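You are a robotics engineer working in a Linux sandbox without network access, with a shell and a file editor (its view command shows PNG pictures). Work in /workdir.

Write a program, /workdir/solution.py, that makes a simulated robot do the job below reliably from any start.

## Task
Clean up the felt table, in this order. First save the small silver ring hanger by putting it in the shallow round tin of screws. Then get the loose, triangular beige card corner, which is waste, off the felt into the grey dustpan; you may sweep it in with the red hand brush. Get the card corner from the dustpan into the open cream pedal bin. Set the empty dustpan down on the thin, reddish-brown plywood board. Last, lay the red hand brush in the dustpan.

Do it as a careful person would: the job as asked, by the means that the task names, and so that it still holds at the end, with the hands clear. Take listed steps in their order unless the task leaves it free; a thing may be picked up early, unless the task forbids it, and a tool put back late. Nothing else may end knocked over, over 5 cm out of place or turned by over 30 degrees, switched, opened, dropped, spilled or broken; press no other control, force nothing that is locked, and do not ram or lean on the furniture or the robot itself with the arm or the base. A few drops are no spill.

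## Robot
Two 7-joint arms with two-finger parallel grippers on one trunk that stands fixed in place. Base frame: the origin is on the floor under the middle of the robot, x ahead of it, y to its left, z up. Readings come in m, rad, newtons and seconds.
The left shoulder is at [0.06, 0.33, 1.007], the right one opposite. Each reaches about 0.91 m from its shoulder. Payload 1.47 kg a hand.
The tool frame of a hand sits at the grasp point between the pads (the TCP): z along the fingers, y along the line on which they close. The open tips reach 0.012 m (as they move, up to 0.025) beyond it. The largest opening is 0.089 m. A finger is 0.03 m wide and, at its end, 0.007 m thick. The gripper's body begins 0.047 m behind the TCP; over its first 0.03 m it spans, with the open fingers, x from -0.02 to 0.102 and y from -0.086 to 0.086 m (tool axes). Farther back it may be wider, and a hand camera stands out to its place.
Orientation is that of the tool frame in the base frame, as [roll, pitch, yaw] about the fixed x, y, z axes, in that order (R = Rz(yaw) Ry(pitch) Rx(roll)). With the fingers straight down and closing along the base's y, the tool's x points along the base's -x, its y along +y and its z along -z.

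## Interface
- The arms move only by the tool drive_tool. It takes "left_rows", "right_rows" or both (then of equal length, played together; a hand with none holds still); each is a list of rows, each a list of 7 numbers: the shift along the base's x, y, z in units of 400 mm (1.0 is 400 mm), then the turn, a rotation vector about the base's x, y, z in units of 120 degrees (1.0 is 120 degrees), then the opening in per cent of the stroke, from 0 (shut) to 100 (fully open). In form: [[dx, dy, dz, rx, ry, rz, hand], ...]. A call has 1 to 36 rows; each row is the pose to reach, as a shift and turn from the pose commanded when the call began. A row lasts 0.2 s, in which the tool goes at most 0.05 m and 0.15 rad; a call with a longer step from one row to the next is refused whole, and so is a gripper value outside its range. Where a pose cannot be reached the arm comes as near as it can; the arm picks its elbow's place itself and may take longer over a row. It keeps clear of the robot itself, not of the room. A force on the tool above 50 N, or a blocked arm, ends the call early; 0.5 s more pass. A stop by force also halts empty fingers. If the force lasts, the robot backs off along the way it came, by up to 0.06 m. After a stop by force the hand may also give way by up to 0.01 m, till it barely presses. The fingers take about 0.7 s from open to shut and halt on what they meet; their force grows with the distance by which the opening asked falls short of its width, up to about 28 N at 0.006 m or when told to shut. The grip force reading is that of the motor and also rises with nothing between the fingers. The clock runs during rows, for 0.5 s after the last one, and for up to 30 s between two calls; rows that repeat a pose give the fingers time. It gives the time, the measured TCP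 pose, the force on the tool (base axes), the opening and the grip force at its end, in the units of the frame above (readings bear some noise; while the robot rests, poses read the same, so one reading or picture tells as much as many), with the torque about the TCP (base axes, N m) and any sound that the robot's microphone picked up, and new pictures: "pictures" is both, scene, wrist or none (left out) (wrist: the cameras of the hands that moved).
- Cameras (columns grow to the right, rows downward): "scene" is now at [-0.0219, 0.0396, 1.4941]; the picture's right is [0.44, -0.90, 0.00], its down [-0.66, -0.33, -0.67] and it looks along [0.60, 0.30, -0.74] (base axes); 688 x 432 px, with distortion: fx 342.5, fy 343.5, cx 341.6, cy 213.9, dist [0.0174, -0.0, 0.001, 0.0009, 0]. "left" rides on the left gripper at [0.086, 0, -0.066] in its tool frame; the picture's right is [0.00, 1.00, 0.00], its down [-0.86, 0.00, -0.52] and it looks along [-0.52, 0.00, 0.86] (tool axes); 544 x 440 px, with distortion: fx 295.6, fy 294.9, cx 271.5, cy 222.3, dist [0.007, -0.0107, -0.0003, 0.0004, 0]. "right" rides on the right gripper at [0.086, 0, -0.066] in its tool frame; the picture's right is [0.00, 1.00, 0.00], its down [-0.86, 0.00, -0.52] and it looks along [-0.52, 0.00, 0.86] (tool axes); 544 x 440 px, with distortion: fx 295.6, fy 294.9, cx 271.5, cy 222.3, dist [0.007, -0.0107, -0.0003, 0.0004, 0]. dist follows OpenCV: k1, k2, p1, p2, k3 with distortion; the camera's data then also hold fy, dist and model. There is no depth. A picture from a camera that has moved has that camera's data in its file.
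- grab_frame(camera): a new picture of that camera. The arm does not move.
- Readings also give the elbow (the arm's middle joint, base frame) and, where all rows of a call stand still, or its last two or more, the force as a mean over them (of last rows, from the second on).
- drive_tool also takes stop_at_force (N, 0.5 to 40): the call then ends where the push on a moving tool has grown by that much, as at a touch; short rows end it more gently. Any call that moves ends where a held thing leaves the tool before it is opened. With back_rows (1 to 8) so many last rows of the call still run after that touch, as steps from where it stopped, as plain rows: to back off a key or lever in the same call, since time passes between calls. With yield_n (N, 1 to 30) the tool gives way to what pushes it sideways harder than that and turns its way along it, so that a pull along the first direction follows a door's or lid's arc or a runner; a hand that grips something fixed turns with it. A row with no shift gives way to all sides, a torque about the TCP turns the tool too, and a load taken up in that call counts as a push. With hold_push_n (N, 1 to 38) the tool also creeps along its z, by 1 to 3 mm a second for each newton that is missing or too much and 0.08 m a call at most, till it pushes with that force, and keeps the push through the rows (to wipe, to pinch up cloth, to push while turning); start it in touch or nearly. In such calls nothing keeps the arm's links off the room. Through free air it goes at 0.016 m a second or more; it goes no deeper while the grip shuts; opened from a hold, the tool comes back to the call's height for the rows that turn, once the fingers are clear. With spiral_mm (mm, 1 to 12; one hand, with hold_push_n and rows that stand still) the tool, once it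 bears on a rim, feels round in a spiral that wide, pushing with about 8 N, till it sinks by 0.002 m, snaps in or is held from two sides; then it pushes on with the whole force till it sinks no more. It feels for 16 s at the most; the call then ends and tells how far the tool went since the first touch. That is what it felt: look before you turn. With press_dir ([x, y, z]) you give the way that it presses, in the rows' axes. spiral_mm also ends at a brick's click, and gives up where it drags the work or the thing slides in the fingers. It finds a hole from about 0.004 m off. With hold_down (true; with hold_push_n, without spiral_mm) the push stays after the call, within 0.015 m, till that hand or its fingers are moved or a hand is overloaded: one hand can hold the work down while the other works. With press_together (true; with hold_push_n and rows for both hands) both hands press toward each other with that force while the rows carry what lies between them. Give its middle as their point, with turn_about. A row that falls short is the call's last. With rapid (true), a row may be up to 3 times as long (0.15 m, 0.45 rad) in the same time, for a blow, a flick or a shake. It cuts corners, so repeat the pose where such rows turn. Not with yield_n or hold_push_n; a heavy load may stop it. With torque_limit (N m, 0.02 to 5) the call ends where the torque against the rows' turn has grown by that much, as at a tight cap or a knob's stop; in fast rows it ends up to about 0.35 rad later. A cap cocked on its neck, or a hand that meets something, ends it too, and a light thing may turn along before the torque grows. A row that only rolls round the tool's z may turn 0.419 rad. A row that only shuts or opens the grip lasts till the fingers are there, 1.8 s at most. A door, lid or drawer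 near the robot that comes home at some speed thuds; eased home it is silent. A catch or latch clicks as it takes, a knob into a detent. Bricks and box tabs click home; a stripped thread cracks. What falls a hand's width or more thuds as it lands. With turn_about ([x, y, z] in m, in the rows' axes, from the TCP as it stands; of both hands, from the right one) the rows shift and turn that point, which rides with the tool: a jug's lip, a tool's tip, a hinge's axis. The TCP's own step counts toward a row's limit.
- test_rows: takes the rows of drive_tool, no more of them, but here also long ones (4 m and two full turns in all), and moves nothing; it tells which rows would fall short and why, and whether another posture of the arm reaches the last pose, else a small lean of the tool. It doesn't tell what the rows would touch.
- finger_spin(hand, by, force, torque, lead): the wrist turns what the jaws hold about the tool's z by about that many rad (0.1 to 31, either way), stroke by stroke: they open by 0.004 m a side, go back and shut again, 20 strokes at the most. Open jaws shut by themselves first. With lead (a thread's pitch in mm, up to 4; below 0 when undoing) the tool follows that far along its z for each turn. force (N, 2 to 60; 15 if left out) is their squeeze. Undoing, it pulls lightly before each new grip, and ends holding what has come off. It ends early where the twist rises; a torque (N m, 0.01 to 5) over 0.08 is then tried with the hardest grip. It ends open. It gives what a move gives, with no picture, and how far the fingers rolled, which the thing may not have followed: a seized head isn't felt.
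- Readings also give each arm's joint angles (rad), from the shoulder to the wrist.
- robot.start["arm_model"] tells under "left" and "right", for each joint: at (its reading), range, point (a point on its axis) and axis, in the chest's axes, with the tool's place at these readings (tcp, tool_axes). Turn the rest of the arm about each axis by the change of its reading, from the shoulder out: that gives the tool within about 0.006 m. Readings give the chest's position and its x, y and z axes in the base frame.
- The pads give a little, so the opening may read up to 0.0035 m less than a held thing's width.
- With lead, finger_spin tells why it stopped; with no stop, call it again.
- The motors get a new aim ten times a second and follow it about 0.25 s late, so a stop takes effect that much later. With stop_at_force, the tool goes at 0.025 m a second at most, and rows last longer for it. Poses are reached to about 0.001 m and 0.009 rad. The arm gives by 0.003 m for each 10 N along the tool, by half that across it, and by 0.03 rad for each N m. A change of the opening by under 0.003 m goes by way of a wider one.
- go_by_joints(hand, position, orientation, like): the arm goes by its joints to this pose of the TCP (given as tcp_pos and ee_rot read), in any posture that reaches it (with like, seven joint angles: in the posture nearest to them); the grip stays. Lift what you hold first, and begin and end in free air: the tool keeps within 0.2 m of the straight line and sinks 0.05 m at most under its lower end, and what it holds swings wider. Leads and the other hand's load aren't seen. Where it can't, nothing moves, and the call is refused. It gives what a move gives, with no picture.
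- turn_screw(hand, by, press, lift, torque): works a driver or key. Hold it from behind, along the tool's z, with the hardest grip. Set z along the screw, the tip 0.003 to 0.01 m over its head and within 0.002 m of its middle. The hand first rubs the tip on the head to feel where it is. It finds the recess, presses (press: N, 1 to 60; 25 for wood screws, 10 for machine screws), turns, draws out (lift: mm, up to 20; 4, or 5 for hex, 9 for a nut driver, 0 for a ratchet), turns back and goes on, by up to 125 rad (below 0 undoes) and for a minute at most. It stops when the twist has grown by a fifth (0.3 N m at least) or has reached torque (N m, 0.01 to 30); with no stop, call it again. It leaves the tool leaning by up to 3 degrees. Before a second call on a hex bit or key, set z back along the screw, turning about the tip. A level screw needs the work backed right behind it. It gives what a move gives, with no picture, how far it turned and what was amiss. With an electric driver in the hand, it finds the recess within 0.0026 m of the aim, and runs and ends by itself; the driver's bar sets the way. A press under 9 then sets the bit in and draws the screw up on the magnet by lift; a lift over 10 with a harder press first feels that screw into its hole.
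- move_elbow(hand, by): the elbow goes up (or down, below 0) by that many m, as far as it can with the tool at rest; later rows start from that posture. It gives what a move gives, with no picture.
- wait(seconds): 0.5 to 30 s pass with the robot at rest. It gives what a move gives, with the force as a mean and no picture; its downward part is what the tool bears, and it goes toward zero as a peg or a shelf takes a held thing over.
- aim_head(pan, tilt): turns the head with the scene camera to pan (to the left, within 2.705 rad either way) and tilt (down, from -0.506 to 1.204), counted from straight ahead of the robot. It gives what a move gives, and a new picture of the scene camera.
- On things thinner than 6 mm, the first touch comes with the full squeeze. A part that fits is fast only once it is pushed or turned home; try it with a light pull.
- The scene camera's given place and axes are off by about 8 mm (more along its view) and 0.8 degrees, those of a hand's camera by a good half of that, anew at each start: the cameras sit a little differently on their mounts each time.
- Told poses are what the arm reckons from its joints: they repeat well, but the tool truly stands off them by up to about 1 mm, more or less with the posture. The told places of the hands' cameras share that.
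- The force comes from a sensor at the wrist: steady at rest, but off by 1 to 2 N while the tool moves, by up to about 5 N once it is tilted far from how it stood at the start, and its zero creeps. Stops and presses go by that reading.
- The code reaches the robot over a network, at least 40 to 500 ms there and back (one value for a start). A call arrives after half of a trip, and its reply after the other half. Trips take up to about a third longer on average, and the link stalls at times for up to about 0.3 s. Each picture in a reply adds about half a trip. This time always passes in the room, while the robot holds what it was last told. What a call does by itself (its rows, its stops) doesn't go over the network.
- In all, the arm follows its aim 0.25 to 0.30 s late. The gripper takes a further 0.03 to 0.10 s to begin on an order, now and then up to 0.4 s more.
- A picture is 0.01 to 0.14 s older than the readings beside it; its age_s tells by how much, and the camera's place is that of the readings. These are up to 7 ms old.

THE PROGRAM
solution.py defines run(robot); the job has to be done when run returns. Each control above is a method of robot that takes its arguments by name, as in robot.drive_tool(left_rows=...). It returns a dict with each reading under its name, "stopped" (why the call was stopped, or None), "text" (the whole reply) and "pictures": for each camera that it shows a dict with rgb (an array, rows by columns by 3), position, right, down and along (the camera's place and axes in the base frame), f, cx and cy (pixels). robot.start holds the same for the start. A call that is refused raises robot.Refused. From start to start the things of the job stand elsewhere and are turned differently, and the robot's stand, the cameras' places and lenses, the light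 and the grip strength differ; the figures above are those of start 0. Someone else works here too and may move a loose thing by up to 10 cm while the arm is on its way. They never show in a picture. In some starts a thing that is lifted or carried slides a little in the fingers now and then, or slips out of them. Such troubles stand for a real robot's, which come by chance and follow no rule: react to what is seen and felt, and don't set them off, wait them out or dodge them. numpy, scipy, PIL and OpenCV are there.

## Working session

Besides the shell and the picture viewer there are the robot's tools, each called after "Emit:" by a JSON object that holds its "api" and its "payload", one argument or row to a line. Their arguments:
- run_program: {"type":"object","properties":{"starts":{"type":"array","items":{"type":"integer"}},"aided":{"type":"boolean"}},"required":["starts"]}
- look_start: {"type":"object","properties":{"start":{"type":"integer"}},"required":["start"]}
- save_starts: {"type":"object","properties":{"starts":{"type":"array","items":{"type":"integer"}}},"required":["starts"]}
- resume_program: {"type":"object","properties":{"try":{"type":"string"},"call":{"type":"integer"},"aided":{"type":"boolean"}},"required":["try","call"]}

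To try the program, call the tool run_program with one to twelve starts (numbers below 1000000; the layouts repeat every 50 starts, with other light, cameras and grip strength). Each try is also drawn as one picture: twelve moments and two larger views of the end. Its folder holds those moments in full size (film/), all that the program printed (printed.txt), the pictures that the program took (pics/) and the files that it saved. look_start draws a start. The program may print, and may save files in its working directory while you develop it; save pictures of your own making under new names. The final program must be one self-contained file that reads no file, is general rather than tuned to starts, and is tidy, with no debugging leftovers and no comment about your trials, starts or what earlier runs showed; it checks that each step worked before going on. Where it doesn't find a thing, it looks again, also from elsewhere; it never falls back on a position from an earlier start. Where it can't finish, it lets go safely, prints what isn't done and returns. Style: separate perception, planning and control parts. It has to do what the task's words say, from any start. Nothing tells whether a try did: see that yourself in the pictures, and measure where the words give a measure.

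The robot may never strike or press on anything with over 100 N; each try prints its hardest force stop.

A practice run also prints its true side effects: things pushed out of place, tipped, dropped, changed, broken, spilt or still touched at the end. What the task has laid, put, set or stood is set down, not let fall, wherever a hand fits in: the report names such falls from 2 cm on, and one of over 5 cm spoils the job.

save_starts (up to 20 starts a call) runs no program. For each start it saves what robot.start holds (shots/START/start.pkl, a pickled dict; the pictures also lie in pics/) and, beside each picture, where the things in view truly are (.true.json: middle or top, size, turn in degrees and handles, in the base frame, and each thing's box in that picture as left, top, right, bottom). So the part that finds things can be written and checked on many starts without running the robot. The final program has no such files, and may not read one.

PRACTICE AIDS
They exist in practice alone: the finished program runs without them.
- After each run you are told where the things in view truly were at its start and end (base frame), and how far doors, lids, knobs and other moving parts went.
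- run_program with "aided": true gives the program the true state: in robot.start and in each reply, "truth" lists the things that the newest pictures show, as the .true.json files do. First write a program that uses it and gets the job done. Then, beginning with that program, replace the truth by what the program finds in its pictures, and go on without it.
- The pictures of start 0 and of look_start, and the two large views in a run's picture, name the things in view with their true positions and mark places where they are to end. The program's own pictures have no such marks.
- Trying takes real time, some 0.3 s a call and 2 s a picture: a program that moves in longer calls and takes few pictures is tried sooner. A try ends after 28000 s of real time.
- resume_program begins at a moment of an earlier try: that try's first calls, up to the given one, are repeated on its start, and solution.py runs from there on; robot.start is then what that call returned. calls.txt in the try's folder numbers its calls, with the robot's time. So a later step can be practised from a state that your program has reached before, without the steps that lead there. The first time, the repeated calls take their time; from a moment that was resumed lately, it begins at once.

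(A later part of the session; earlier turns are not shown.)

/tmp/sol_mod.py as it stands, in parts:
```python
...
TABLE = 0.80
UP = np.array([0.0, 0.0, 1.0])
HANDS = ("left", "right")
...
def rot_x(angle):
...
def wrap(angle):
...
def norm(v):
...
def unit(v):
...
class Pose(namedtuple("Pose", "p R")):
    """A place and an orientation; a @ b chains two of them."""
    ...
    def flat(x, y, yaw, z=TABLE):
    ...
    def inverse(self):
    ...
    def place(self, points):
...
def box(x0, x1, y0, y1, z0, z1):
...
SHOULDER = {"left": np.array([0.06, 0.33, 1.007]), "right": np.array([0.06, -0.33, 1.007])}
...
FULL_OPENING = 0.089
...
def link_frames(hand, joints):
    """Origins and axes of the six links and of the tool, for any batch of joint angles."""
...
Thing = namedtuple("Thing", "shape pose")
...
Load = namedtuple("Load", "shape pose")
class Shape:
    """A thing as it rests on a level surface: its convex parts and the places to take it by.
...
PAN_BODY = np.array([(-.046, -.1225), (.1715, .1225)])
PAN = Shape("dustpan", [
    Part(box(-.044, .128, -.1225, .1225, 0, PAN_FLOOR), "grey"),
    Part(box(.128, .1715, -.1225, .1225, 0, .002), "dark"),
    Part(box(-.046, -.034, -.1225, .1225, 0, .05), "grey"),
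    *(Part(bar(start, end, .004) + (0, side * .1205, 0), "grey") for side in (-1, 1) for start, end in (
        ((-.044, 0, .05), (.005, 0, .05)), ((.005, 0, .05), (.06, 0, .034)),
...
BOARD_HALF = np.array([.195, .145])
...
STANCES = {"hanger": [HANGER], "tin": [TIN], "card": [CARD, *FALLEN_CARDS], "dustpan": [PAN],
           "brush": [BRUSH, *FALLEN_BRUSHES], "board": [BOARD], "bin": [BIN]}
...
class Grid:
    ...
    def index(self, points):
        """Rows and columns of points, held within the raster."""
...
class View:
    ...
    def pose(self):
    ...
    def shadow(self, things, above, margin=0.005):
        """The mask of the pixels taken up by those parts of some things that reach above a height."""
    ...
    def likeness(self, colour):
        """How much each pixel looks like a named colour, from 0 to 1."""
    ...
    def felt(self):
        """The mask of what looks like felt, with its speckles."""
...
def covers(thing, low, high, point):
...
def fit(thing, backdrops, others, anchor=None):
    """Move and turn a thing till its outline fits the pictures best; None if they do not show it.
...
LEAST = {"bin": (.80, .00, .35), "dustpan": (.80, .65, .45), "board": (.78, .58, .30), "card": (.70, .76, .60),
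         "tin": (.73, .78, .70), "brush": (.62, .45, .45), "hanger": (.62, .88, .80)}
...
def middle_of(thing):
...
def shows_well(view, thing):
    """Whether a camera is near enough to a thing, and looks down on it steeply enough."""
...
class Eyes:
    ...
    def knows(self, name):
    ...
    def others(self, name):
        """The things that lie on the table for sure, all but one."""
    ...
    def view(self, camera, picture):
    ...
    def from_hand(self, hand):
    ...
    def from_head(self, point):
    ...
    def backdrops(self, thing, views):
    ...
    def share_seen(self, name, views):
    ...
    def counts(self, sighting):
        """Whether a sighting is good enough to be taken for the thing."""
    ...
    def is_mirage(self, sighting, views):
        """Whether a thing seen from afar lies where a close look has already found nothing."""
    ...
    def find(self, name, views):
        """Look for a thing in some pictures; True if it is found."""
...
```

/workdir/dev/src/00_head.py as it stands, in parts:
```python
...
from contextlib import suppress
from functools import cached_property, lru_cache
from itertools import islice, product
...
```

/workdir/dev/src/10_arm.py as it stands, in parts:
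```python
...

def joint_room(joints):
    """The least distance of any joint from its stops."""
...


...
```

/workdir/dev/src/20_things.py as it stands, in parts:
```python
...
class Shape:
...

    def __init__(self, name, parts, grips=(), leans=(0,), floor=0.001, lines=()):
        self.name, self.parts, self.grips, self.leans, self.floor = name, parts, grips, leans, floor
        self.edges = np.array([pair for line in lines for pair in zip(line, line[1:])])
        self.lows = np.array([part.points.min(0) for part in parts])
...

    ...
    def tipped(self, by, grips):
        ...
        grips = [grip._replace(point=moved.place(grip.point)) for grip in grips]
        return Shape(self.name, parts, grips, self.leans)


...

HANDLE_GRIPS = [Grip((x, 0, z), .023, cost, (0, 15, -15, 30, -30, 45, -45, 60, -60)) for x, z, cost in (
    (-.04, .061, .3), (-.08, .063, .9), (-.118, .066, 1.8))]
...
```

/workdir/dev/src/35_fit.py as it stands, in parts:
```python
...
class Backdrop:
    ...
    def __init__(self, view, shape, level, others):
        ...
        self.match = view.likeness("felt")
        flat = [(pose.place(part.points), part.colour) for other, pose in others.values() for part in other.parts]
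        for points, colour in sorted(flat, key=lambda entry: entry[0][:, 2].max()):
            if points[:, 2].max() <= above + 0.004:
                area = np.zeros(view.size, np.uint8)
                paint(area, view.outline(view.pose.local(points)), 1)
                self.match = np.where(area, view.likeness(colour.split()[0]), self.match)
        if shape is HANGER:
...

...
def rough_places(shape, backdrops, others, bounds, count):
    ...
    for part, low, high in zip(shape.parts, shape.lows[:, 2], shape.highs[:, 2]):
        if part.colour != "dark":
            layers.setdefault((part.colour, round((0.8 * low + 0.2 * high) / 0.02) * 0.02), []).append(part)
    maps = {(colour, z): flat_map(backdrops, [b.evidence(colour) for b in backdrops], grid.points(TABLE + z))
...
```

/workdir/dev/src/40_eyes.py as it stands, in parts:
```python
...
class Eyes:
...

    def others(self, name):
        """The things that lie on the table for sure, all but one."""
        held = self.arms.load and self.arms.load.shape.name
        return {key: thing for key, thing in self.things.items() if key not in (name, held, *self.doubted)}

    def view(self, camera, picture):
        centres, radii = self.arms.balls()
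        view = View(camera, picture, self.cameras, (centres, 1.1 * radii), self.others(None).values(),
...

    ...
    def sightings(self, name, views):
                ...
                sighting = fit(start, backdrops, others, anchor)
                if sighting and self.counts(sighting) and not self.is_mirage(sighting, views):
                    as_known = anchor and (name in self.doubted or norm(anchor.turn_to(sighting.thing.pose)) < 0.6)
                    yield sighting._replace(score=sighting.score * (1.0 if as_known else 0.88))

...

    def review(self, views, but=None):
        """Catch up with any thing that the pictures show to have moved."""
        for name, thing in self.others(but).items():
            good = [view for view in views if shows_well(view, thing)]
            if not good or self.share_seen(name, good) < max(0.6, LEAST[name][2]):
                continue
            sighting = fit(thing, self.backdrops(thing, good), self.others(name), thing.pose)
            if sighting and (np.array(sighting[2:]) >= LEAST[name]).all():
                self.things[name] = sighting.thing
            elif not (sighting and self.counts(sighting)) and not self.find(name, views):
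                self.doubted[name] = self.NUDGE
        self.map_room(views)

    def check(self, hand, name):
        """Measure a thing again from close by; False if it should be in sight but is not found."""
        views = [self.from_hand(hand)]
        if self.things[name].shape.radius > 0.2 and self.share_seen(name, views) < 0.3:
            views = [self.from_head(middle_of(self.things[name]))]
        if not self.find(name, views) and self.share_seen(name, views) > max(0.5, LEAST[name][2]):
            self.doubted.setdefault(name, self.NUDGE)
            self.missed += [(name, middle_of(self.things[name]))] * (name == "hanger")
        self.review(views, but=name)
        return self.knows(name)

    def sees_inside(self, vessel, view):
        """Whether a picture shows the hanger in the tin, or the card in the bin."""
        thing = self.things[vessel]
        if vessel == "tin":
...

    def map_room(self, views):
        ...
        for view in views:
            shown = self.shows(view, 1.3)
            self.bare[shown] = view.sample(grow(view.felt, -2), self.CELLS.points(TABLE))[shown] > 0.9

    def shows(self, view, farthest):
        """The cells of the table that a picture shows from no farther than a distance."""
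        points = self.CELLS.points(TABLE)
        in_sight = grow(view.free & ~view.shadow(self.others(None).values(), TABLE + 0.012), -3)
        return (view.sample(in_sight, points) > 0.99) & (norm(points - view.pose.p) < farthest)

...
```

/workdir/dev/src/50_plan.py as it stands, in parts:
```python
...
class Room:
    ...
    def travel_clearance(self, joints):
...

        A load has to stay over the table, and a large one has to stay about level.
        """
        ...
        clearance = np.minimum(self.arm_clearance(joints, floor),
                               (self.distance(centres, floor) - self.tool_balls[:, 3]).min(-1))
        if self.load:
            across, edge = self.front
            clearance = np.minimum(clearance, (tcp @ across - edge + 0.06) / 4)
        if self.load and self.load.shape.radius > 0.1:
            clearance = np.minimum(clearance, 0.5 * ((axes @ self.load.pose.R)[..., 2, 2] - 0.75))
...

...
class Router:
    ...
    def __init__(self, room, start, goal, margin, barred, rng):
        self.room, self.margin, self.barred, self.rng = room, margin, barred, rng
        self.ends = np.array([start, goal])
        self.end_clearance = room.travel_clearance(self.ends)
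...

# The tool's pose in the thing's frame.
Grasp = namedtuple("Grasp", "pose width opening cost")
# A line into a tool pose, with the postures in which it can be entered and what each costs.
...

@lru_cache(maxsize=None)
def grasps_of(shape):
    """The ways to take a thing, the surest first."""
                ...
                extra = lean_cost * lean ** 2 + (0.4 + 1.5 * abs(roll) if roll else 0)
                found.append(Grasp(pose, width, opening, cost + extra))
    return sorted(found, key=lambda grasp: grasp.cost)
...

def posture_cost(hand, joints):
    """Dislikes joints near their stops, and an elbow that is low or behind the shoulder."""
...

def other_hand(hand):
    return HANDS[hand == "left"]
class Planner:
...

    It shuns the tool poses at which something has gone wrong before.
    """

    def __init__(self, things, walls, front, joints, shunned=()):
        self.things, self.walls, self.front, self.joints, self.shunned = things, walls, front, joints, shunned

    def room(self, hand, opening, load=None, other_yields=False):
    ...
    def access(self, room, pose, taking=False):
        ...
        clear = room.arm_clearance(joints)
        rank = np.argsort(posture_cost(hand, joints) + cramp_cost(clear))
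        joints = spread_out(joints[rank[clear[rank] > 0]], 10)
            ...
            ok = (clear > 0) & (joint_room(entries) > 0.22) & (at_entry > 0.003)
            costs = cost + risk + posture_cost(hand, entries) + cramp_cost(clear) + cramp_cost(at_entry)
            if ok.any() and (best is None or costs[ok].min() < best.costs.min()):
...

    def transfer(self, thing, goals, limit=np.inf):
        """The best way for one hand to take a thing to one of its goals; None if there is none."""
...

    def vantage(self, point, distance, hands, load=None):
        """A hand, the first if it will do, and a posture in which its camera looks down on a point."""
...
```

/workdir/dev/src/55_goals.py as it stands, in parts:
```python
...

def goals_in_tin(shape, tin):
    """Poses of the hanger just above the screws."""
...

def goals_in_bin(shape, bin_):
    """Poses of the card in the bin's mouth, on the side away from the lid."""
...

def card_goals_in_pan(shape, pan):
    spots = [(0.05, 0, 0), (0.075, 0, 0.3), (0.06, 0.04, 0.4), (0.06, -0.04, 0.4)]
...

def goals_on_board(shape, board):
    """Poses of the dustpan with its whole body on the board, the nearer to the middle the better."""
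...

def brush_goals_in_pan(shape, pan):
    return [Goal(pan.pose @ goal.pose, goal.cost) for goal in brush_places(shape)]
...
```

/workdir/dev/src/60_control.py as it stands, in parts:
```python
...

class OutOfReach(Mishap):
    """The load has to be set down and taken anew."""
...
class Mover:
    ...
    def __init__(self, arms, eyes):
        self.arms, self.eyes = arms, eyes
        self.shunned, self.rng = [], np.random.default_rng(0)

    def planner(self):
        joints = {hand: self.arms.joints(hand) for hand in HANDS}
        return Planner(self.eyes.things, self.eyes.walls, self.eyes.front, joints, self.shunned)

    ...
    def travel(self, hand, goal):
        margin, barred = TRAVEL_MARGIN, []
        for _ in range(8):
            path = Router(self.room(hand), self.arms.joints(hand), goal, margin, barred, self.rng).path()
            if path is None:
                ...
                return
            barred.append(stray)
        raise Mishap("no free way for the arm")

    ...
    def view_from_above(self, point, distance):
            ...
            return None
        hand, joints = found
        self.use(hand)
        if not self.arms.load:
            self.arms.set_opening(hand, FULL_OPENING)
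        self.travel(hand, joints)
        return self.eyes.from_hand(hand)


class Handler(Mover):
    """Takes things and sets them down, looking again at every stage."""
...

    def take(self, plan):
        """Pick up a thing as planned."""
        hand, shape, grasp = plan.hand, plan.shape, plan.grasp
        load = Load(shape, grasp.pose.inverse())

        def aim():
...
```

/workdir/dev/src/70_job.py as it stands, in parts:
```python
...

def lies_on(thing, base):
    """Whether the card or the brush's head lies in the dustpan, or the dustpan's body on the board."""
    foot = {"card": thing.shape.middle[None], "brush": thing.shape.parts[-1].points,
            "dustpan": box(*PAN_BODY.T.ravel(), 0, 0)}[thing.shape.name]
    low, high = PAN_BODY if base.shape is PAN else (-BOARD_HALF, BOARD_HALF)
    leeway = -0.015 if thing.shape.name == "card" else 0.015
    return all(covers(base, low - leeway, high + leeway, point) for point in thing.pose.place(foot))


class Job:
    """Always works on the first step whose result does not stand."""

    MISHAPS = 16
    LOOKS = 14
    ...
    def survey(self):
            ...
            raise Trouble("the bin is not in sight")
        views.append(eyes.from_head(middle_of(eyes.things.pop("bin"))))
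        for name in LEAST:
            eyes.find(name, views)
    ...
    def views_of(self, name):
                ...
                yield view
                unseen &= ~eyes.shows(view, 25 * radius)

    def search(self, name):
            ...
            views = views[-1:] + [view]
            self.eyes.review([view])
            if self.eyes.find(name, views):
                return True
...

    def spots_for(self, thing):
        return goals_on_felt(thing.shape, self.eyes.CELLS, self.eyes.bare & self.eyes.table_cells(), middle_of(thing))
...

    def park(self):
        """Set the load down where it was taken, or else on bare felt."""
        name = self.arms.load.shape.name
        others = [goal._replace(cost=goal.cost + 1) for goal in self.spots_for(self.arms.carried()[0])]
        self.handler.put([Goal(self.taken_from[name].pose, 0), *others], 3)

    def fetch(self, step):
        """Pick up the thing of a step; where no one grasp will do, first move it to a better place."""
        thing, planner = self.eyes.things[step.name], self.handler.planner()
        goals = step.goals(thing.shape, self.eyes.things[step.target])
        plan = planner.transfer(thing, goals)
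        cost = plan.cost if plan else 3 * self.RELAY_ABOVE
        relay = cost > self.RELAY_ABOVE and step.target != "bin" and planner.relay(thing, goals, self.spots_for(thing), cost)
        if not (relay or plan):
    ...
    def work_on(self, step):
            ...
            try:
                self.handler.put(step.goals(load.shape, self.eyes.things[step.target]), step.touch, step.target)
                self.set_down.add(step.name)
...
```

```bash
cd /workdir/dev; cat tfind.py tedge.py tplan.py ttrack.py | head -260; ls ../runs | tr '\n' ' '
```

```text
from data import *
S=module();names=sys.argv[1].split(',');eps=[int(a) if a.isdigit() else a for a in sys.argv[2:]]
def err(th,tr):
    sym={'board':np.pi,'tin':1e-6}.get(th.shape.name,2*np.pi);d=(th.pose.yaw-tr.pose.yaw+sym/2)%sym-sym/2
    return np.linalg.norm((th.pose.p-tr.pose.p)[:2])*1000,np.degrees(d)
R={n:[] for n in names}
for ep in eps:
    es=[e for e in episode(S,ep) if e['stage']=='survey'];T={n:true_thing(S,es[0],n) for n in S.STANCES};T={n:t for n,t in T.items() if t}
    for n in names:
        t0=time.time();order=['bin','dustpan','board','card','tin','brush','hanger'];others={k:T[k] for k in order[:order.index(n)] if k in T};sh=S.STANCES[n][0]
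        B=[S.Backdrop(e['view'],sh,0.8,others) for e in es];out=[]
        for c in S.rough_places(sh,B,others,S.TABLE_GRID,4):
            s=S.fit(c,B,others)
            if s: out.append((*(err(s.thing,T[n]) if n in T else (999,0)),s.score,s.fill,s.clear,s.seen,*s.thing.pose.p[:2]))
        R[n].append((ep,np.array(out).reshape(-1,8),time.time()-t0))
np.set_printoptions(precision=2,suppress=True,linewidth=200)
for n in names:
    lim=150 if n in('dustpan','brush','bin','board') else 25;best=[];false=[];miss=[]
    for ep,o,t in R[n]:
        near=o[o[:,0]<lim]
        if len(near): best.append((ep,near[near[:,2].argmax()]))
        else: miss.append(ep)
        false+=[(ep,r) for r in o[o[:,0]>=lim]]
    b=abs(np.array([r for e,r in best]));print('==',n,'time %.1f'%np.mean([t for _,_,t in R[n]]),'missed',miss)
    print(' err mm',np.percentile(b[:,0],[50,90,100]),'deg',np.percentile(b[:,1],[50,90,100]),'fill',np.percentile(b[:,3],[0,10,50]),'clear',np.percentile(b[:,4],[0,10,50]))
    for e,r in best:
        if r[0]>15 or abs(r[1])>8 and n!='hanger' or r[3]<0.7: print('  bad',e,r[:6])
    for e,r in sorted(false,key=lambda f:-f[1][3]-f[1][4])[:3]: print('  false',e,r)
from data import *
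S=module();n=sys.argv[1];rng=np.random.default_rng(0);R=[];F=[]
for ep in RUNS[:8]:
    for e in episode(S,ep):
        v=e['view']
        if not v.close or not resting(e,n) or e['stage']=='survey': continue
        t=true_thing(S,e,n);others={k:true_thing(S,e,k) for k in S.STANCES if k!=n and resting(e,k)};B=S.Backdrop(v,t.shape,t.pose.p[2],others)
        if S.share_in_sight(B,t)<.2 or not S.shows_well(v,t): continue
        p=S.Pose.flat(*(t.pose.p[:2]+.006*S.heading(rng.random()*7)[:2]),t.pose.yaw+.02,t.pose.p[2]);s=S.fit(S.Thing(t.shape,p),[B],others,p)
        d=t.pose.local(s.thing.pose.p)*1000;R.append((*d[:2],np.degrees(S.wrap(s.thing.pose.yaw-t.pose.yaw)),s.fill,s.seen))
        if (abs(d[:2]).max()>6 or s.fill<.7) and len(sys.argv)>2: print(e['tag'],e['stage'][:2],np.round(R[-1],2))
        for a in S.turns(4):
            p=t.pose@S.Pose.flat(*(.05*S.heading(a))[:2],0,0);s=S.fit(S.Thing(t.shape,p),[B],others,p)
            if s and np.linalg.norm(s.thing.pose.p-t.pose.p)>.015: F.append(s.fill)
print(len(R),np.percentile(R,[0,10,50,90,100],axis=0).round(2));print('false fill',len(F),np.percentile(F,[10,50,90,97,100]).round(2))
import sys,time; sys.path.insert(0,'/workdir/dev')
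from common import *
S=module();np.set_printoptions(precision=2,suppress=True,linewidth=200)
for s in map(int,sys.argv[1:]):
    d,T=load(s);th=truth_things(S,T);W=truth_wall(S,th);J={h:np.array(d[h+'_joint angles']) for h in S.HANDS}
    out="%2d "%s;pan=th["dustpan"].pose;front=(pan.R[:,1],pan.p@pan.R[:,1]-.205)
    for name,target,gf in (('hanger','tin',S.goals_in_tin),('card','dustpan',S.card_goals_in_pan),('card','bin',S.goals_in_bin),('dustpan','board',S.goals_on_board),('brush','dustpan',S.brush_goals_in_pan)):
        if name not in th: continue
        t=time.time();P=S.Planner(th,W,front,J);G=gf(th[name].shape,th[target]);x=P.transfer(th[name],G)
        if x is None: out+='| %s NONE %.1fs'%(name[:4],time.time()-t);pose=G[0].pose
        else:
            pose=x.goal.pose;out+='| %s %s c%.1f g%.1f l%2d'%(name[:4],x.hand[0],x.cost,x.goal.cost,round(np.degrees(np.arccos(-x.grasp.pose.R[2,2]))))
            if name=='brush': out+=' x%.2f s%d'%(x.grasp.pose.p[0],round(np.degrees(np.arcsin(x.grasp.pose.R[2,1]))))
            out+=' %.0fs'%(time.time()-t)
        if target in('tin','bin'): del th[name]
        else: th[name]=S.Thing(th[name].shape,pose)
    print(out,flush=True)
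"replay logged runs through Eyes"
from data import *
S=module()
class FakeArms:
    load=None
    def balls(s): c,r=balls_of(S,s.e['readings']);return c,r/1.1
    def carried(s):
        if not s.e['load']: return []
        h,n,p,R=s.e['load'];r=s.e['readings'];tool=S.Pose(np.array(r[h+'_tcp_pos']),S.Rotation.from_euler('xyz',r[h+'_ee_rot']).as_matrix());return [S.Thing(S.STANCES[n][0],tool@S.Pose(p,R))]
def err(th,tr):
    sym={'board':np.pi,'tin':1e-6}.get(th.shape.name,2*np.pi);d=(th.pose.yaw-tr.pose.yaw+sym/2)%sym-sym/2
    return np.linalg.norm((S.middle_of(th)-S.middle_of(tr))[:2])*1000,np.degrees(d)
for ep in sys.argv[1:]:
    es=raw(ep);A=FakeArms();E=S.Eyes(A);V=[];t0=time.time();o=ep+':';last={};prev=None
    for k,e in enumerate(es):
        A.e=e;c=A.carried();A.load=S.Load(c[0].shape,None) if c else None
        if prev and not c: E.expect(*prev[0])
        prev=c;v=E.view(e['camera'],e['pic'])
        if e['stage']=='survey':
            V.append(v)
            if es[k+1]['stage']!='survey':
                for n in S.LEAST: E.find(n,V)
                E.map_room(V);o+=' survey '+' '.join('%s %.0f/%.0f'%(n[:3],*err(t,true_thing(S,e,n))) for n,t in E.things.items())+'\n  '
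            continue
        st=e['stage'];f={'take':st[1],'put':st[2],'done':st[1],'look':st[1],'mishap':st[1]}.get(st[0])
        if st[0]=='done' and st[2] in('tin','bin'): E.things.pop(f,None);f=st[2]
        if f and not(A.load and A.load.shape.name==f):
            ok=E.find(f,[v],everywhere=not E.knows(f))
            if e['camera']!='scene' or ok: o+=' %s:%s'%(e['tag'][-5:-2]+st[0][0]+f[:3],'%.0f/%.0f'%err(E.things[f],true_thing(S,e,f))+('' if E.things[f].shape is S.STANCES[f][0] else '*') if ok else 'NO(%.1f)'%(E.share_seen(f,[v]) if f in E.things else -1))
        d0=set(E.doubted);E.review([v],f);E.map_room([v])
        for n,t in E.others(f).items():
            a=err(t,true_thing(S,e,n))
            if (a[0]>12 or abs(a[1])>6) and last.get(n)!=a: o+=' [%s %s %.0f/%.0f]'%(e['tag'][-5:],n,*a)
            last[n]=a
        if E.doubted-d0: o+=' [%s DOUBT %s]'%(e['tag'][-5:],E.doubted-d0)
    W=truth_wall(S,{'dustpan':true_thing(S,es[0],'dustpan')})[0]
    print(o,'wall %.0f'%(1000*(E.walls[0].offset-W.offset)),'%.0fs'%(time.time()-t0),flush=True)
003_start1 004_start1 005_start18 006_start18 007_start18 008_start13 009_start1 010_start4 011_start14 011_start4 012_start4 013_start15 013_start16 013_start2 013_start22 013_start27 013_start33 013_start8 013_start9 014_start8 014_start9 015_start16 015_start17 015_start26 015_start32 015_start35 015_start38 016_start17 016_start26 016_start35 016_start8 017_start1 017_start3 018_start2 018_start3 019_start3 019_start4 019_start5 019_start6 020_start10 020_start11 020_start12 020_start7 020_start8 020_start9 
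```

```bash
cd /workdir/runs; grep -H "transfer.*roll" 01[5-9]*/log.txt 020*/log.txt 2>/dev/null | grep -v "roll -\?0 " | head -20; cd ../dev; OMP_NUM_THREADS=1 timeout 500 python tplan.py $(seq 0 39) | sed 's/|.*| brus/ brus/' | paste - - 
```

```text
018_start2/log.txt:  transfer left c2.6 g0.4 x0.04 lean 37 roll 22 1.8s
020_start11/log.txt:  transfer left c1.7 g0.3 x0.03 lean 26 roll -22 0.6s
020_start7/log.txt:  transfer left c1.7 g0.3 x0.04 lean 12 roll 12 0.7s
020_start8/log.txt:  transfer left c3.7 g0.7 x-0.04 lean 61 roll -60 1.4s
020_start9/log.txt:  transfer right c3.2 g0.6 x-0.04 lean 33 roll -30 0.9s
 0  brus NONE 0.3s	 1  brus l c1.8 g0.3 l45 x0.03 s0 0s
 2  brus l c2.5 g0.4 l37 x0.04 s22 1s	 3  brus l c1.4 g0.3 l45 x0.04 s0 0s
 4  brus l c1.8 g0.3 l12 x0.04 s12 1s	 5  brus l c1.3 g0.3 l45 x0.03 s0 0s
 6  brus l c1.2 g0.3 l15 x0.04 s0 0s	 7  brus l c1.8 g0.3 l12 x0.04 s-12 1s
 8  brus l c3.8 g0.7 l61 x-0.04 s-60 1s	 9 | hang r c1.2 g0.0 l 0 0s| card r c0.4 g0.0 l 0 0s| card r c0.7 g0.1 l 0 1s| dust r c0.6 g0.0 l15 0s
10  brus l c2.5 g0.3 l37 x0.08 s-22 1s	11  brus l c1.9 g0.3 l26 x0.03 s-22 0s
12  brus l c1.6 g0.3 l30 x0.07 s0 0s	13  brus l c1.9 g0.4 l12 x0.04 s12 2s
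14  brus l c2.2 g0.5 l58 x0.08 s0 1s	15  brus l c3.2 g0.6 l41 x0.08 s-30 2s
16  brus l c2.7 g0.4 l30 x0.07 s-30 1s	17  brus l c4.4 g0.3 l41 x0.11 s-30 1s
18 | hang l c1.2 g0.0 l 0 0s| card l c0.7 g0.0 l15 1s| card l c0.9 g0.1 l 0 2s| dust l c0.4 g0.0 l 0 0s	19  brus l c0.7 g0.3 l 0 x0.04 s0 0s
20  brus l c0.7 g0.3 l 0 x0.04 s0 0s	21  brus l c1.7 g0.3 l30 x0.07 s0 1s
22  brus l c1.3 g0.5 l15 x-0.04 s0 0s	23  brus l c2.5 g0.4 l33 x0.08 s30 1s
24  brus l c0.8 g0.3 l 0 x0.04 s0 0s	25  brus l c1.4 g0.3 l15 x0.04 s0 1s
26  brus l c3.4 g0.3 l47 x-0.04 s45 3s	27  brus l c3.4 g0.6 l47 x-0.04 s-45 1s
28  brus l c0.8 g0.3 l 0 x0.04 s0 0s	29  brus l c1.9 g0.3 l 0 x0.07 s0 2s
30  brus l c0.8 g0.3 l 0 x0.04 s0 0s	31 | hang l c1.3 g0.0 l 0 0s| card l c0.6 g0.0 l 0 0s| card l c0.6 g0.0 l 0 1s| dust l c0.9 g0.0 l30 1s
32  brus l c3.6 g0.3 l41 x0.08 s-30 1s	33  brus l c2.2 g0.4 l21 x-0.04 s-15 1s
34  brus l c1.7 g0.6 l30 x0.07 s0 1s	35  brus l c3.7 g0.6 l61 x-0.04 s-60 1s
36  brus l c1.1 g0.3 l15 x0.03 s0 0s	37  brus l c1.9 g0.6 l30 x0.03 s0 0s
38  brus l c3.9 g0.4 l49 x0.08 s-22 2s	39  brus l c1.5 g0.5 l30 x0.03 s0 1s
```

```bash
cd /workdir/runs; for r in 020_start9 020_start8; do echo $r; awk '/===== take brush/{f=1} f' $r/log.txt | grep -E "brush|=====|>>" | cut -c1-200 | head -24; done; tail -5 020_start8/printed.txt; cd ../dev; cat godev.py | head -30
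```

```text
020_start9
===== take brush None
  find brush 2/-0
  find brush 3/-1
130  190.2 drive r p[ 0.845 -0.376  0.866] w0.0312 g27 F[ 0.3 -1.   0.8]  [brush (0.885, -0.386, 0.839, -18.0, 2) rel[0.034 0.011 0.034]]
131  193.0 drive r p[ 0.787 -0.494  0.981] w0.0312 g27 F[-0.1 -1.  -1.4]  [brush (0.827, -0.504, 0.955, -18.0, 3) rel[0.034 0.011 0.034]]
===== put brush dustpan
132  194.4 go_by r p[ 0.789 -0.539  0.982] w0.0312 g27 F[ 0.4 -0.8 -1.8]  [brush (0.816, -0.567, 0.954, -44.0, 13) rel[0.033 0.01  0.034]]
133  195.8 go_by r p[ 0.782 -0.584  0.969] w0.0308 g27 F[ 0.  -0.3 -2.2]  [brush (0.791, -0.623, 0.94, -72.0, 16) rel[0.033 0.011 0.034]]
134  197.2 go_by r p[ 0.771 -0.636  0.971] w0.0308 g26 F[ 0.5  0.2 -2.8]  [brush (0.763, -0.676, 0.944, -99.0, 12) rel[0.033 0.01  0.034]]
135  198.5 go_by r p[ 0.755 -0.691  0.988] w0.0308 g27 F[-0.2  0.2 -3.7]  [brush (0.734, -0.726, 0.962, -125.0, 2) rel[0.033 0.01  0.034]]
138  203.0 drive r p[ 0.754 -0.69   0.913] w0.0308 g26 F[ 0.2  0.9 -3.5]  [brush (0.734, -0.726, 0.887, -124.0, 3) rel[0.033 0.01  0.034]]
141  207.1 drive r p[ 0.755 -0.691  0.873] w0.0308 g26 F[-0.4  0.2  2.9]  [brush (0.735, -0.727, 0.847, -124.0, 2) rel[0.033 0.01  0.034]]
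142  209.8 drive r p[ 0.755 -0.69   0.873] w0.0511 g0 F[-0.1 -0.2 -0.6]  [brush (0.734, -0.726, 0.847, -124.0, 0) rel[0.034 0.011 0.034]]
===== look brush None
  find brush 4/-0
===== end None None
>> The table is cleaned up.
020_start8
===== take brush None
  find brush 6/-2
  find brush 1/-0
139  187.3 drive l p[0.652 0.64  0.864] w0.0221 g28 F[ 0.2 -0.3 -0.2]  [brush (0.688, 0.651, 0.838, 12.0, 31) rel[0.041 0.018 0.011]]
140  189.2 drive l p[0.652 0.64  0.978] w0.0221 g28 F[-0.1 -0.2 -2.5]  [brush (0.688, 0.655, 0.95, 15.0, 29) rel[0.042 0.018 0.015]]
===== put brush dustpan
141  191.4 go_by l p[0.731 0.389 0.982] w0.0221 g28 F[ 0.  -0.5 -2.5]  [brush (0.77, 0.388, 0.953, -9.0, 29) rel[0.042 0.018 0.016]]
144  195.0 drive l p[0.733 0.385 0.907] w0.0221 g28 F[ 0.1  0.  -2.5]  [brush (0.771, 0.384, 0.879, -10.0, 29) rel[0.041 0.018 0.016]]
147  198.9 drive l p[0.732 0.387 0.872] w0.0221 g28 F[ 0.8  0.2 -0.7] STOP stopped in row 3 (left hand): the force on the tool changed by as much as was asked; the commanded pose now li [brush (0.771,
148  200.7 drive l p[0.732 0.387 0.872] w0.0415 g0 F[ 0.2 -0.1  0. ]  [brush (0.767, 0.39, 0.829, -10.0, 88) rel[0.039 0.029 0.026]]
===== look board None
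===== look board None
>> relay dustpan direct 12.0 None 6s
>> Trying again: no hand can take the dustpan to the board.
===== look dustpan None
===== look dustpan None
===== look board None
>> relay dustpan direct 12.0 right c1.6 g1.2 x0.03 lean 0 roll 0 1s
===== take dustpan None
>> Trying again: the dustpan is not where it was.
===== look dustpan None
===== look dustpan None
>> Trying again: no free way for the arm.
===== look dustpan None
Trying again: no free way for the arm.
Trying again: no free way for the arm.
Trying again: no free way for the arm.
Trying again: no free way for the arm.
WATCHDOG: too long
"large deviations of go_by_joints from the posture asked"
import sys;sys.path.insert(0,'/workdir/dev')
from common import *
S=module();np.set_printoptions(precision=2,suppress=True,linewidth=200)
def R(run):
    out=[]
    with open(f'{run}/replies.pkl','rb') as f:
        for _ in range(5000):
            try: out.append(pickle.load(f))
            except EOFError: break
    return out
def moves():
    for run in sorted(glob.glob('/workdir/runs/*')):
        if not os.path.exists(run+'/replies.pkl'): continue
        cur={}
        for k,(c,a,r) in enumerate(R(run)):
            if c=='go_by_joints':
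                h=a['hand'];yield run[-11:],k,h,np.array(cur[h+'_joint angles']),np.array(a['like']),r and np.array(r[h+'_joint angles']),r,dict(cur)
            if r: cur.update(r)
if __name__=='__main__':
    D=[]
    for run,k,h,q0,like,q1,r,cur in moves():
        if r is None: print(run,k,'REFUSED',h,q0,like);continue
        m,t=S.arm_balls(h,np.array([like,q1]),S.PALM_BALLS)[0];d=S.norm(m-t).max();D.append(d)
        if d>float(sys.argv[1]): print(run,k,h[0],'%.3f'%d,q0,like,q1-like,(r['stopped'] or '')[:40])
    print(len(D),np.percentile(D,[50,75,90,97,99]))
```

```bash
cd /workdir/dev; cp -r src /tmp/src_before_AI; cat > /tmp/e1.py <<'EOF'
import sys;sys.path.insert(0,'/workdir/dev')
from ed import *
# I
sub('20','''    def __init__(self, name, parts, grips=(), leans=(0,), floor=0.001, lines=()):
        self.name, self.parts, self.grips, self.leans, self.floor = name, parts, grips, leans, floor
''','''    def __init__(self, name, parts, grips=(), leans=(0,), floor=0.001, lines=(), upright=Pose.flat(0, 0, 0, 0)):
        self.name, self.parts, self.grips, self.leans, self.floor = name, parts, grips, leans, floor
        self.upright = upright
''')
sub('20','return Shape(self.name, parts, grips, self.leans)','return Shape(self.name, parts, grips, self.leans, upright=moved)')
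sub('20','(0, 15, -15, 30, -30, 45, -45, 60, -60)','(0, 15, -15, 30, -30, 60, -60)')
sub('50','''Grasp = namedtuple("Grasp", "pose width opening cost")''','''Grasp = namedtuple("Grasp", "pose load width opening cost")''')
sub('50','''# The tool's pose in the thing's frame.''','''# The tool's pose in the thing's frame, and how the thing then sits in the hand.''')
sub('50','''@lru_cache(maxsize=None)
def grasps_of(shape):''','''def load_of(shape, tool, point, roll):
    """How a thing sits in the shut fingers: jaws that are rolled far turn it onto its next side."""
    if abs(roll) > np.pi / 4:
        snap = rot_x(np.sign(roll) * np.pi / 2 - roll)
        tool = shape.upright.inverse() @ Pose(point - snap @ point, snap) @ tool
        shape = min(STANCES[shape.name], key=lambda stance: (stance.upright @ tool).R[2, 2])
        tool = shape.upright @ tool
    return Load(shape, tool.inverse())


@lru_cache(maxsize=None)
def grasps_of(shape):''')
sub('50','found.append(Grasp(pose, width, opening, cost + extra))','found.append(Grasp(pose, load_of(shape, pose, point, roll), width, opening, cost + extra))')
between('50','    def transfer(self, thing, goals','    def vantage(','''    def transfer(self, thing, goals_for, limit=np.inf):
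        """The best way for one hand to take a thing to one of the goals for its shape; None if there is none."""
        best, goals_for = None, lru_cache(maxsize=None)(goals_for)
        for grasp, hand in product(grasps_of(thing.shape), HANDS):
            if grasp.cost + 0.4 > limit:
                break
            goals = goals_for(grasp.load.shape)
            if not goals or grasp.cost + goals[0].cost + 0.4 > limit:
                continue
            room = self.room(hand, grasp.opening, grasp.load, True)
            way = self.access(room, thing.pose @ grasp.pose, taking=True)
            if way:
                costs = grasp.cost + way.costs + 0.5 * travel_cost(self.joints[hand], way.entries)
                found = self.best_goal(room, goals, way.entries, costs, limit)
                if found:
                    limit, goal, i, _ = found
                    best = Transfer(hand, thing.shape, grasp, Visit(way.line, way.entries[i]), goal, limit)
        return best

    def relay(self, thing, goals_for, spots_for, limit):
        """A transfer to one of some spots from which a second one reaches the goals."""
        tried, spots_for = [], lru_cache(maxsize=None)(spots_for)

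        def untried(shape):
            return [spot for spot in spots_for(shape) if all(
                norm(spot.pose.p - pose.p) > 0.07 or abs(wrap(spot.pose.yaw - pose.yaw)) > 0.7 for pose in tried)]

        for _ in range(8):
            first = self.transfer(thing, untried, limit - 1.5)
            if not first:
                return None
            moved = Thing(first.grasp.load.shape, first.goal.pose)
            later = Planner({**self.things, thing.shape.name: moved}, self.walls, self.front, self.joints)
            if later.transfer(moved, goals_for, min(limit - first.cost, 5.5)):
                return first
            tried.append(moved.pose)
        return None

''')
sub('50','''        A load has to stay over the table, and a large one has to stay about level.''','''        The elbow may not hang under both the arm and the tool. A load has to stay over the table,
        and the dustpan has to stay about level.''')
sub('50','''                               (self.distance(centres, floor) - self.tool_balls[:, 3]).min(-1))
''','''                               (self.distance(centres, floor) - self.tool_balls[:, 3]).min(-1))
        clearance = np.minimum(clearance, elbow_height(self.hand, joints) - 0.015)
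''')
sub('50','if self.load and self.load.shape.radius > 0.1:','if self.load and self.load.shape is PAN:')
sub('10','''def joint_room(joints):''','''def elbow_height(hand, joints):
    """How far the elbow stands over the line from shoulder to wrist, or over the TCP if that is more."""
    shoulder, elbow, wrist, tcp = (origin for origin, _ in link_frames(hand, joints)[::2])
    along = unit(wrist - shoulder)
    upward = unit(UP - along[..., 2:] * along + 1e-9)
    return np.maximum(((elbow - shoulder) * upward).sum(-1), (elbow - tcp)[..., 2])


def joint_room(joints):''')
# G
between('50','def posture_cost(hand, joints):','def other_hand','')
sub('50','''    It shuns the tool poses at which something has gone wrong before.
    """

    def __init__(self, things, walls, front, joints, shunned=()):
        self.things, self.walls, self.front, self.joints, self.shunned = things, walls, front, joints, shunned
''','''    It shuns the tool poses at which something has gone wrong, and the postures that an arm would not take.
    """

    def __init__(self, things, walls, front, joints, shunned=(), barred=()):
        self.things, self.walls, self.front, self.joints = things, walls, front, joints
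        self.shunned, self.barred = shunned, barred

    def posture_cost(self, hand, joints):
        """Dislikes joints near their stops, and an elbow that is low or behind the shoulder."""
        elbow = link_frames(hand, joints)[2][0] - SHOULDER[hand]
        return (2.0 * np.maximum(0.5 - joint_room(joints), 0) + 1.0 * np.maximum(0.15 - elbow[..., 2], 0)
                + 2.0 * np.maximum(-elbow[..., 0], 0)
                + sum(2.0 * (abs(joints - posture).max(-1) < 0.4) for side, posture in self.barred if side == hand))
''')
s=open('/workdir/dev/src/50_plan.py').read()
s=s.replace('np.argsort(posture_cost(','np.argsort(self.posture_cost(').replace('+ posture_cost(','+ self.posture_cost(')
open('/workdir/dev/src/50_plan.py','w').write(s)
sub('50','''        self.room, self.margin, self.barred, self.rng = room, margin, barred, rng
''','''        self.room, self.margin, self.rng = room, margin, rng
        self.barred = [posture for hand, posture in barred if hand == room.hand]
''')
sub('60','self.shunned, self.rng = [], np.random.default_rng(0)','self.shunned, self.barred, self.rng = [], [], np.random.default_rng(0)')
sub('60','joints, self.shunned)','joints, self.shunned, self.barred)')
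sub('60','''        margin, barred = TRAVEL_MARGIN, []''','''        margin = TRAVEL_MARGIN''')
sub('60','goal, margin, barred, self.rng)','goal, margin, self.barred, self.rng)')
sub('60','''            barred.append(stray)
        raise Mishap("no free way for the arm")''','''            self.barred.append((hand, stray))
            if np.allclose(stray, goal):
                raise NoWay("the arm does not take a posture")
        self.barred.append((hand, goal))
        raise NoWay("no free way for the arm")''')
sub('60','''class OutOfReach(Mishap):''','''class NoWay(Mishap):
    """An arm cannot be brought into a posture."""


class OutOfReach(Mishap):''')
sub('60','''        hand, joints = found
        self.use(hand)
        if not self.arms.load:
            self.arms.set_opening(hand, FULL_OPENING)
        self.travel(hand, joints)
        return self.eyes.from_hand(hand)
''','''        hand, joints = found
        with suppress(NoWay):
            self.use(hand)
            if not self.arms.load:
                self.arms.set_opening(hand, FULL_OPENING)
            self.travel(hand, joints)
            return self.eyes.from_hand(hand)
        return None
''')
sub('60','''        hand, shape, grasp = plan.hand, plan.shape, plan.grasp
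        load = Load(shape, grasp.pose.inverse())
''','''        hand, shape, grasp, load = plan.hand, plan.shape, plan.grasp, plan.grasp.load
''')
between('70','    def spots_for(self, thing):','    def take(self, plan)','''    def spots_for(self, shape, near):
        return goals_on_felt(shape, self.eyes.CELLS, self.eyes.bare & self.eyes.table_cells(), near)

''')
between('70','    def park(self):','        plan = planner.transfer','''    def park(self):
        """Set the load down where it was taken, or else on bare felt."""
        held = self.arms.carried()[0]
        before = self.taken_from[held.shape.name]
        goals = [Goal(before.pose, -1)] * (before.shape is held.shape) + self.spots_for(held.shape, middle_of(held))
        self.handler.put(goals, 3)

    def fetch(self, step):
        """Pick up the thing of a step; where no one grasp will do, first move it to a better place."""
        thing, planner = self.eyes.things[step.name], self.handler.planner()
        goals = partial(step.goals, self.eyes.things[step.target])
        spots = partial(self.spots_for, middle_of(thing))
''')
sub('70','planner.relay(thing, goals, self.spots_for(thing), cost)','planner.relay(thing, goals, spots, cost)')
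sub('70','def spots_for(self, shape, near):','def spots_for(self, near, shape):')
sub('70','self.spots_for(held.shape, middle_of(held))','self.spots_for(middle_of(held), held.shape)')
sub('70','step.goals(load.shape, self.eyes.things[step.target])','step.goals(self.eyes.things[step.target], load.shape)')
for a,b in (('goals_in_tin(shape, tin)','goals_in_tin(tin, shape)'),('goals_in_bin(shape, bin_)','goals_in_bin(bin_, shape)'),('card_goals_in_pan(shape, pan)','card_goals_in_pan(pan, shape)'),('goals_on_board(shape, board)','goals_on_board(board, shape)'),('brush_goals_in_pan(shape, pan)','brush_goals_in_pan(pan, shape)')): sub('55',a,b)
sub('00','import cached_property, lru_cache','import cached_property, lru_cache, partial')
between('70','def lies_on(thing, base):','class Job:','''def lies_on(thing, base):
    """Whether the card or the brush lies in the dustpan, or the dustpan's body on the board."""
    if thing.shape is PAN:
        foot = thing.pose.place(box(*PAN_BODY.T.ravel(), 0, 0))
        return all(covers(base, -BOARD_HALF - 0.015, BOARD_HALF + 0.015, point) for point in foot)
    if thing.shape.name == "card":
        return covers(base, PAN_BODY[0] + 0.015, PAN_BODY[1] - 0.015, middle_of(thing))
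    head = thing.pose.place(thing.shape.parts[-1].points)
    return (covers(base, (-0.03, -0.09), (0.125, 0.09), middle_of(thing))
            and all(covers(base, PAN_BODY[0] - 0.015, PAN_BODY[1] + 0.015, point) for point in head))


''')
# B
sub('35','self.match = np.where(area, view.likeness(colour.split()[0]), self.match)','self.match = np.maximum(self.match, area * view.likeness(colour.split()[0]))')
sub('35','''        flat = [(pose.place(part.points), part.colour) for other, pose in others.values() for part in other.parts]
        for points, colour in sorted(flat, key=lambda entry: entry[0][:, 2].max()):
''','''        for points, colour in ((pose.place(part.points), part.colour) for other, pose in others.values() for part in other.parts):
''')
# D
sub('35','''        if part.colour != "dark":
            layers.setdefault((part.colour, round((0.8 * low + 0.2 * high) / 0.02) * 0.02), []).append(part)''','''        for z in np.arange(0.8 * low + 0.2 * high, high, 0.1) if part.colour != "dark" else ():
            layers.setdefault((part.colour, round(z / 0.02) * 0.02), []).append(part)''')
sub('70','''        views.append(eyes.from_head(middle_of(eyes.things.pop("bin"))))
''','''        views.append(eyes.from_head(middle_of(eyes.things["bin"])))
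        eyes.doubted["bin"] = eyes.ANYWHERE
''')
# A, H, E
between('40','    def others(self, name):','    def view(self','''    def others(self, name):
        """The things that lie on the table, as far as is known, all but one."""
        held = self.arms.load and self.arms.load.shape.name
        return {key: thing for key, thing in self.things.items()
                if key not in (name, held) and self.doubted.get(key) != self.ANYWHERE}

''')
sub('40','''                if sighting and self.counts(sighting) and not self.is_mirage(sighting, views):
''','''                if (sighting and self.counts(sighting) and not self.is_mirage(sighting, views)
                        and norm((middle_of(sighting.thing) - middle)[:2]) < reach - 0.8 * shape.radius):
''')
between('40','    def review(self','    def sees_inside','''    def review(self, views, but=None):
        """Catch up with any thing that the pictures show to have moved."""
        for name, thing in self.others(but).items():
            good = [view for view in views if shows_well(view, thing)]
            if not good or self.share_seen(name, good) < max(0.6, LEAST[name][2]):
                continue
            sighting = self.knows(name) and fit(thing, self.backdrops(thing, good), self.others(name), thing.pose)
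            if sighting and (np.array(sighting[2:]) >= LEAST[name]).all():
                self.things[name] = sighting.thing
            elif not (sighting and self.counts(sighting)) and not self.find(name, views):
                self.doubted.setdefault(name, self.NUDGE)
        self.map_room(views)

    def check(self, hand, name):
        """Measure a thing again from close by; False if it should be in sight but is not found."""
        thing, views = self.things[name], [self.from_hand(hand)]
        found = self.find(name, views)
        if not found and thing.shape.radius > 0.2:
            views.append(self.from_head(middle_of(thing)))
            found = self.find(name, views[1:])
        if not found and (name == "bin" or self.share_seen(name, views) > max(0.3, LEAST[name][2] - 0.1)):
            self.doubted.setdefault(name, self.NUDGE)
            self.missed += [(name, middle_of(thing))] * (name == "hanger")
        self.review(views, but=name)
        return self.knows(name)

''')
sub('40','shown = self.shows(view, 1.3)','shown = self.shows(view, 1.3, things)')
sub('40','''    def shows(self, view, farthest):
        """The cells of the table that a picture shows from no farther than a distance."""''','''    def shows(self, view, farthest, things):
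        """The cells of the table that a picture shows between some things, from no farther than a distance."""''')
sub('40','view.shadow(self.others(None).values(), TABLE + 0.012)','view.shadow(things.values(), TABLE + 0.012)')
sub('70','eyes.shows(view, 25 * radius)','eyes.shows(view, 25 * radius, eyes.others(name))')
sub('70','''            self.eyes.review([view])
            if self.eyes.find(name, views):''','''            self.eyes.review([view], but=name)
            if self.eyes.find(name, views):''')
EOF
python /tmp/e1.py; grep -n "ANYWHERE" src/*.py; sed -i 's/G=gf(th\[name\].shape,th\[target\]);x=P.transfer(th\[name\],G)/gg=S.partial(gf,th[target]);G=gg(th[name].shape);x=P.transfer(th[name],gg)/' tplan.py; OMP_NUM_THREADS=1 timeout 500 python tplan.py 8 15 17 26 27 32 35 38 0 12; cat tscale.py | head
```

```text
src/40_eyes.py:31:    NUDGE, ANYWHERE = 0.13, 3.0
src/40_eyes.py:51:            return np.array([0.6, 0.3, TABLE]), self.ANYWHERE
src/40_eyes.py:59:                if key not in (name, held) and self.doubted.get(key) != self.ANYWHERE}
src/70_job.py:54:        eyes.doubted["bin"] = eyes.ANYWHERE
src/70_job.py:114:        self.eyes.doubted[name] = self.eyes.ANYWHERE
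 8 | hang l c1.4 g0.0 l 0 0s| card l c0.5 g0.0 l 0 0s| card l c0.5 g0.0 l 0 1s| dust l c0.6 g0.0 l 0 1s| brus l c5.5 g0.7 l52 x0.12 s-30 2s
15 | hang l c4.5 g1.1 l12 0s| card r c0.4 g0.0 l 0 0s| card l c0.5 g0.1 l 0 1s| dust l c2.1 g0.7 l30 1s| brus l c3.2 g0.6 l41 x0.08 s-30 2s
17 | hang l c1.4 g0.0 l 0 0s| card l c0.5 g0.0 l 0 1s| card l c0.9 g0.1 l 0 2s| dust l c0.5 g0.0 l15 1s| brus l c4.7 g0.3 l41 x0.11 s30 1s
26 | hang l c1.3 g0.0 l 0 1s| card l c0.5 g0.0 l 0 1s| card l c0.6 g0.0 l 0 1s| dust l c0.5 g0.0 l 0 1s| brus l c3.7 g0.6 l33 x0.03 s-30 2s
27 | hang l c1.2 g0.0 l 0 0s| card l c0.9 g0.0 l15 1s| card l c1.3 g0.1 l15 5s| dust l c0.4 g0.0 l 0 0s| brus l c3.6 g0.4 l33 x0.07 s-30 1s
32 | hang l c1.5 g0.0 l 0 0s| card l c0.4 g0.0 l 0 0s| card l c0.7 g0.0 l 0 1s| dust l c0.4 g0.0 l 0 0s| brus l c3.6 g0.3 l41 x0.08 s-30 1s
35 | hang l c1.2 g0.0 l 0 1s| card r c0.5 g0.0 l 0 1s| card l c0.6 g0.0 l 0 1s| dust l c0.7 g0.0 l30 1s| brus l c4.3 g0.8 l61 x-0.04 s-60 1s
38 | hang l c1.3 g0.0 l 0 0s| card l c0.8 g0.0 l 0 0s| card l c0.6 g0.1 l 0 1s| dust l c0.4 g0.0 l 0 0s| brus l c3.9 g0.5 l59 x0.08 s-12 2s
 0 | hang l c3.0 g0.3 l12 0s| card l c0.5 g0.0 l 0 0s| card l c0.5 g0.1 l 0 1s| dust l c2.3 g0.7 l30 1s| brus NONE 0.2s
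12 | hang l c1.4 g0.0 l 0 0s| card l c0.4 g0.0 l 0 1s| card l c0.6 g0.0 l 0 1s| dust l c0.3 g0.0 l 0 0s| brus l c1.6 g0.3 l30 x0.07 s0 1s
import sys
MY=sys.argv[1:];sys.argv=sys.argv[:1]
from ttrack import *
np.set_printoptions(precision=1,suppress=True,linewidth=200)
for run in MY:
    es=raw(run)[:70];A=FakeArms();E=S.Eyes(A);out={}
    for k,e in enumerate(es):
        A.e=e;c=A.carried();A.load=S.Load(c[0].shape,None) if c else None
        if e['stage']!='survey': E.things={n:true_thing(S,e,n) for n in S.STANCES if resting(e,n)}
        v=E.view(e['camera'],e['pic'])
```

```bash
cd /workdir/dev; cat > /tmp/t8.py <<'EOF'
import sys,time; sys.path.insert(0,'/workdir/dev')
from common import *
S=module();np.set_printoptions(precision=3,suppress=True,linewidth=200)
s=int(sys.argv[1]);d,T=load(s);th=truth_things(S,T);W=truth_wall(S,th);J={h:np.array(d[h+'_joint angles']) for h in S.HANDS}
pan=th["dustpan"].pose;front=(pan.R[:,1],pan.p@pan.R[:,1]-.205)
del th['card'],th['hanger']
P=S.Planner(th,W,front,J);x=P.transfer(th['dustpan'],S.partial(S.goals_on_board,th['board']));th['dustpan']=S.Thing(S.PAN,x.goal.pose)
for g in S.grasps_of(S.BRUSH):
    if g.load.shape is S.BRUSH: continue
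    room=P.room('left',g.opening,g.load,True);pose=th['brush'].pose@g.pose;w=P.access(room,pose,True)
    if not w: continue
    G=S.brush_goals_in_pan(th['dustpan'],g.load.shape);b=P.best_goal(room,G,w.entries,g.cost+w.costs)
    print(S.STANCES['brush'].index(g.load.shape),g.pose.p,g.pose.R[:,2],'%.2f'%g.cost,w.costs.min().round(2),len(G),round(G[0].cost,2),b and (round(b[0],2),round(b[1].cost,2)),g.load.pose.inverse().p,g.load.pose.inverse().R[:,2])
EOF
OMP_NUM_THREADS=1 timeout 300 python /tmp/t8.py 8
```

```text
2 [-0.038 -0.005  0.064] [-0.259  0.837 -0.483] 2.31 0.88 12 0.54 None [-0.038  0.061  0.024] [-0.259 -0.    -0.966]
2 [-0.042 -0.005  0.064] [ 0.259  0.837 -0.483] 2.31 1.72 12 0.54 (np.float64(5.62), np.float64(0.54)) [-0.042  0.061  0.024] [ 0.259 -0.    -0.966]
2 [-0.042 -0.005  0.064] [ 0.259  0.837 -0.483] 2.31 1.69 12 0.54 (np.float64(6.78), np.float64(0.54)) [-0.042  0.061  0.024] [ 0.259 -0.    -0.966]
2 [-0.038 -0.005  0.064] [-0.259  0.837 -0.483] 2.31 0.58 12 0.54 None [-0.038  0.061  0.024] [-0.259  0.    -0.966]
2 [-0.078 -0.005  0.066] [-0.259  0.837 -0.483] 2.91 1.79 12 0.54 (np.float64(7.66), np.float64(0.92)) [-0.078  0.063  0.024] [-0.259 -0.    -0.966]
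2 [-0.078 -0.005  0.066] [-0.259  0.837 -0.483] 2.91 1.61 12 0.54 None [-0.078  0.063  0.024] [-0.259  0.    -0.966]
2 [-0.115 -0.005  0.069] [-0.5    0.75  -0.433] 3.94 1.08 12 0.54 None [-0.115  0.066  0.023] [-0.5   -0.    -0.866]
```

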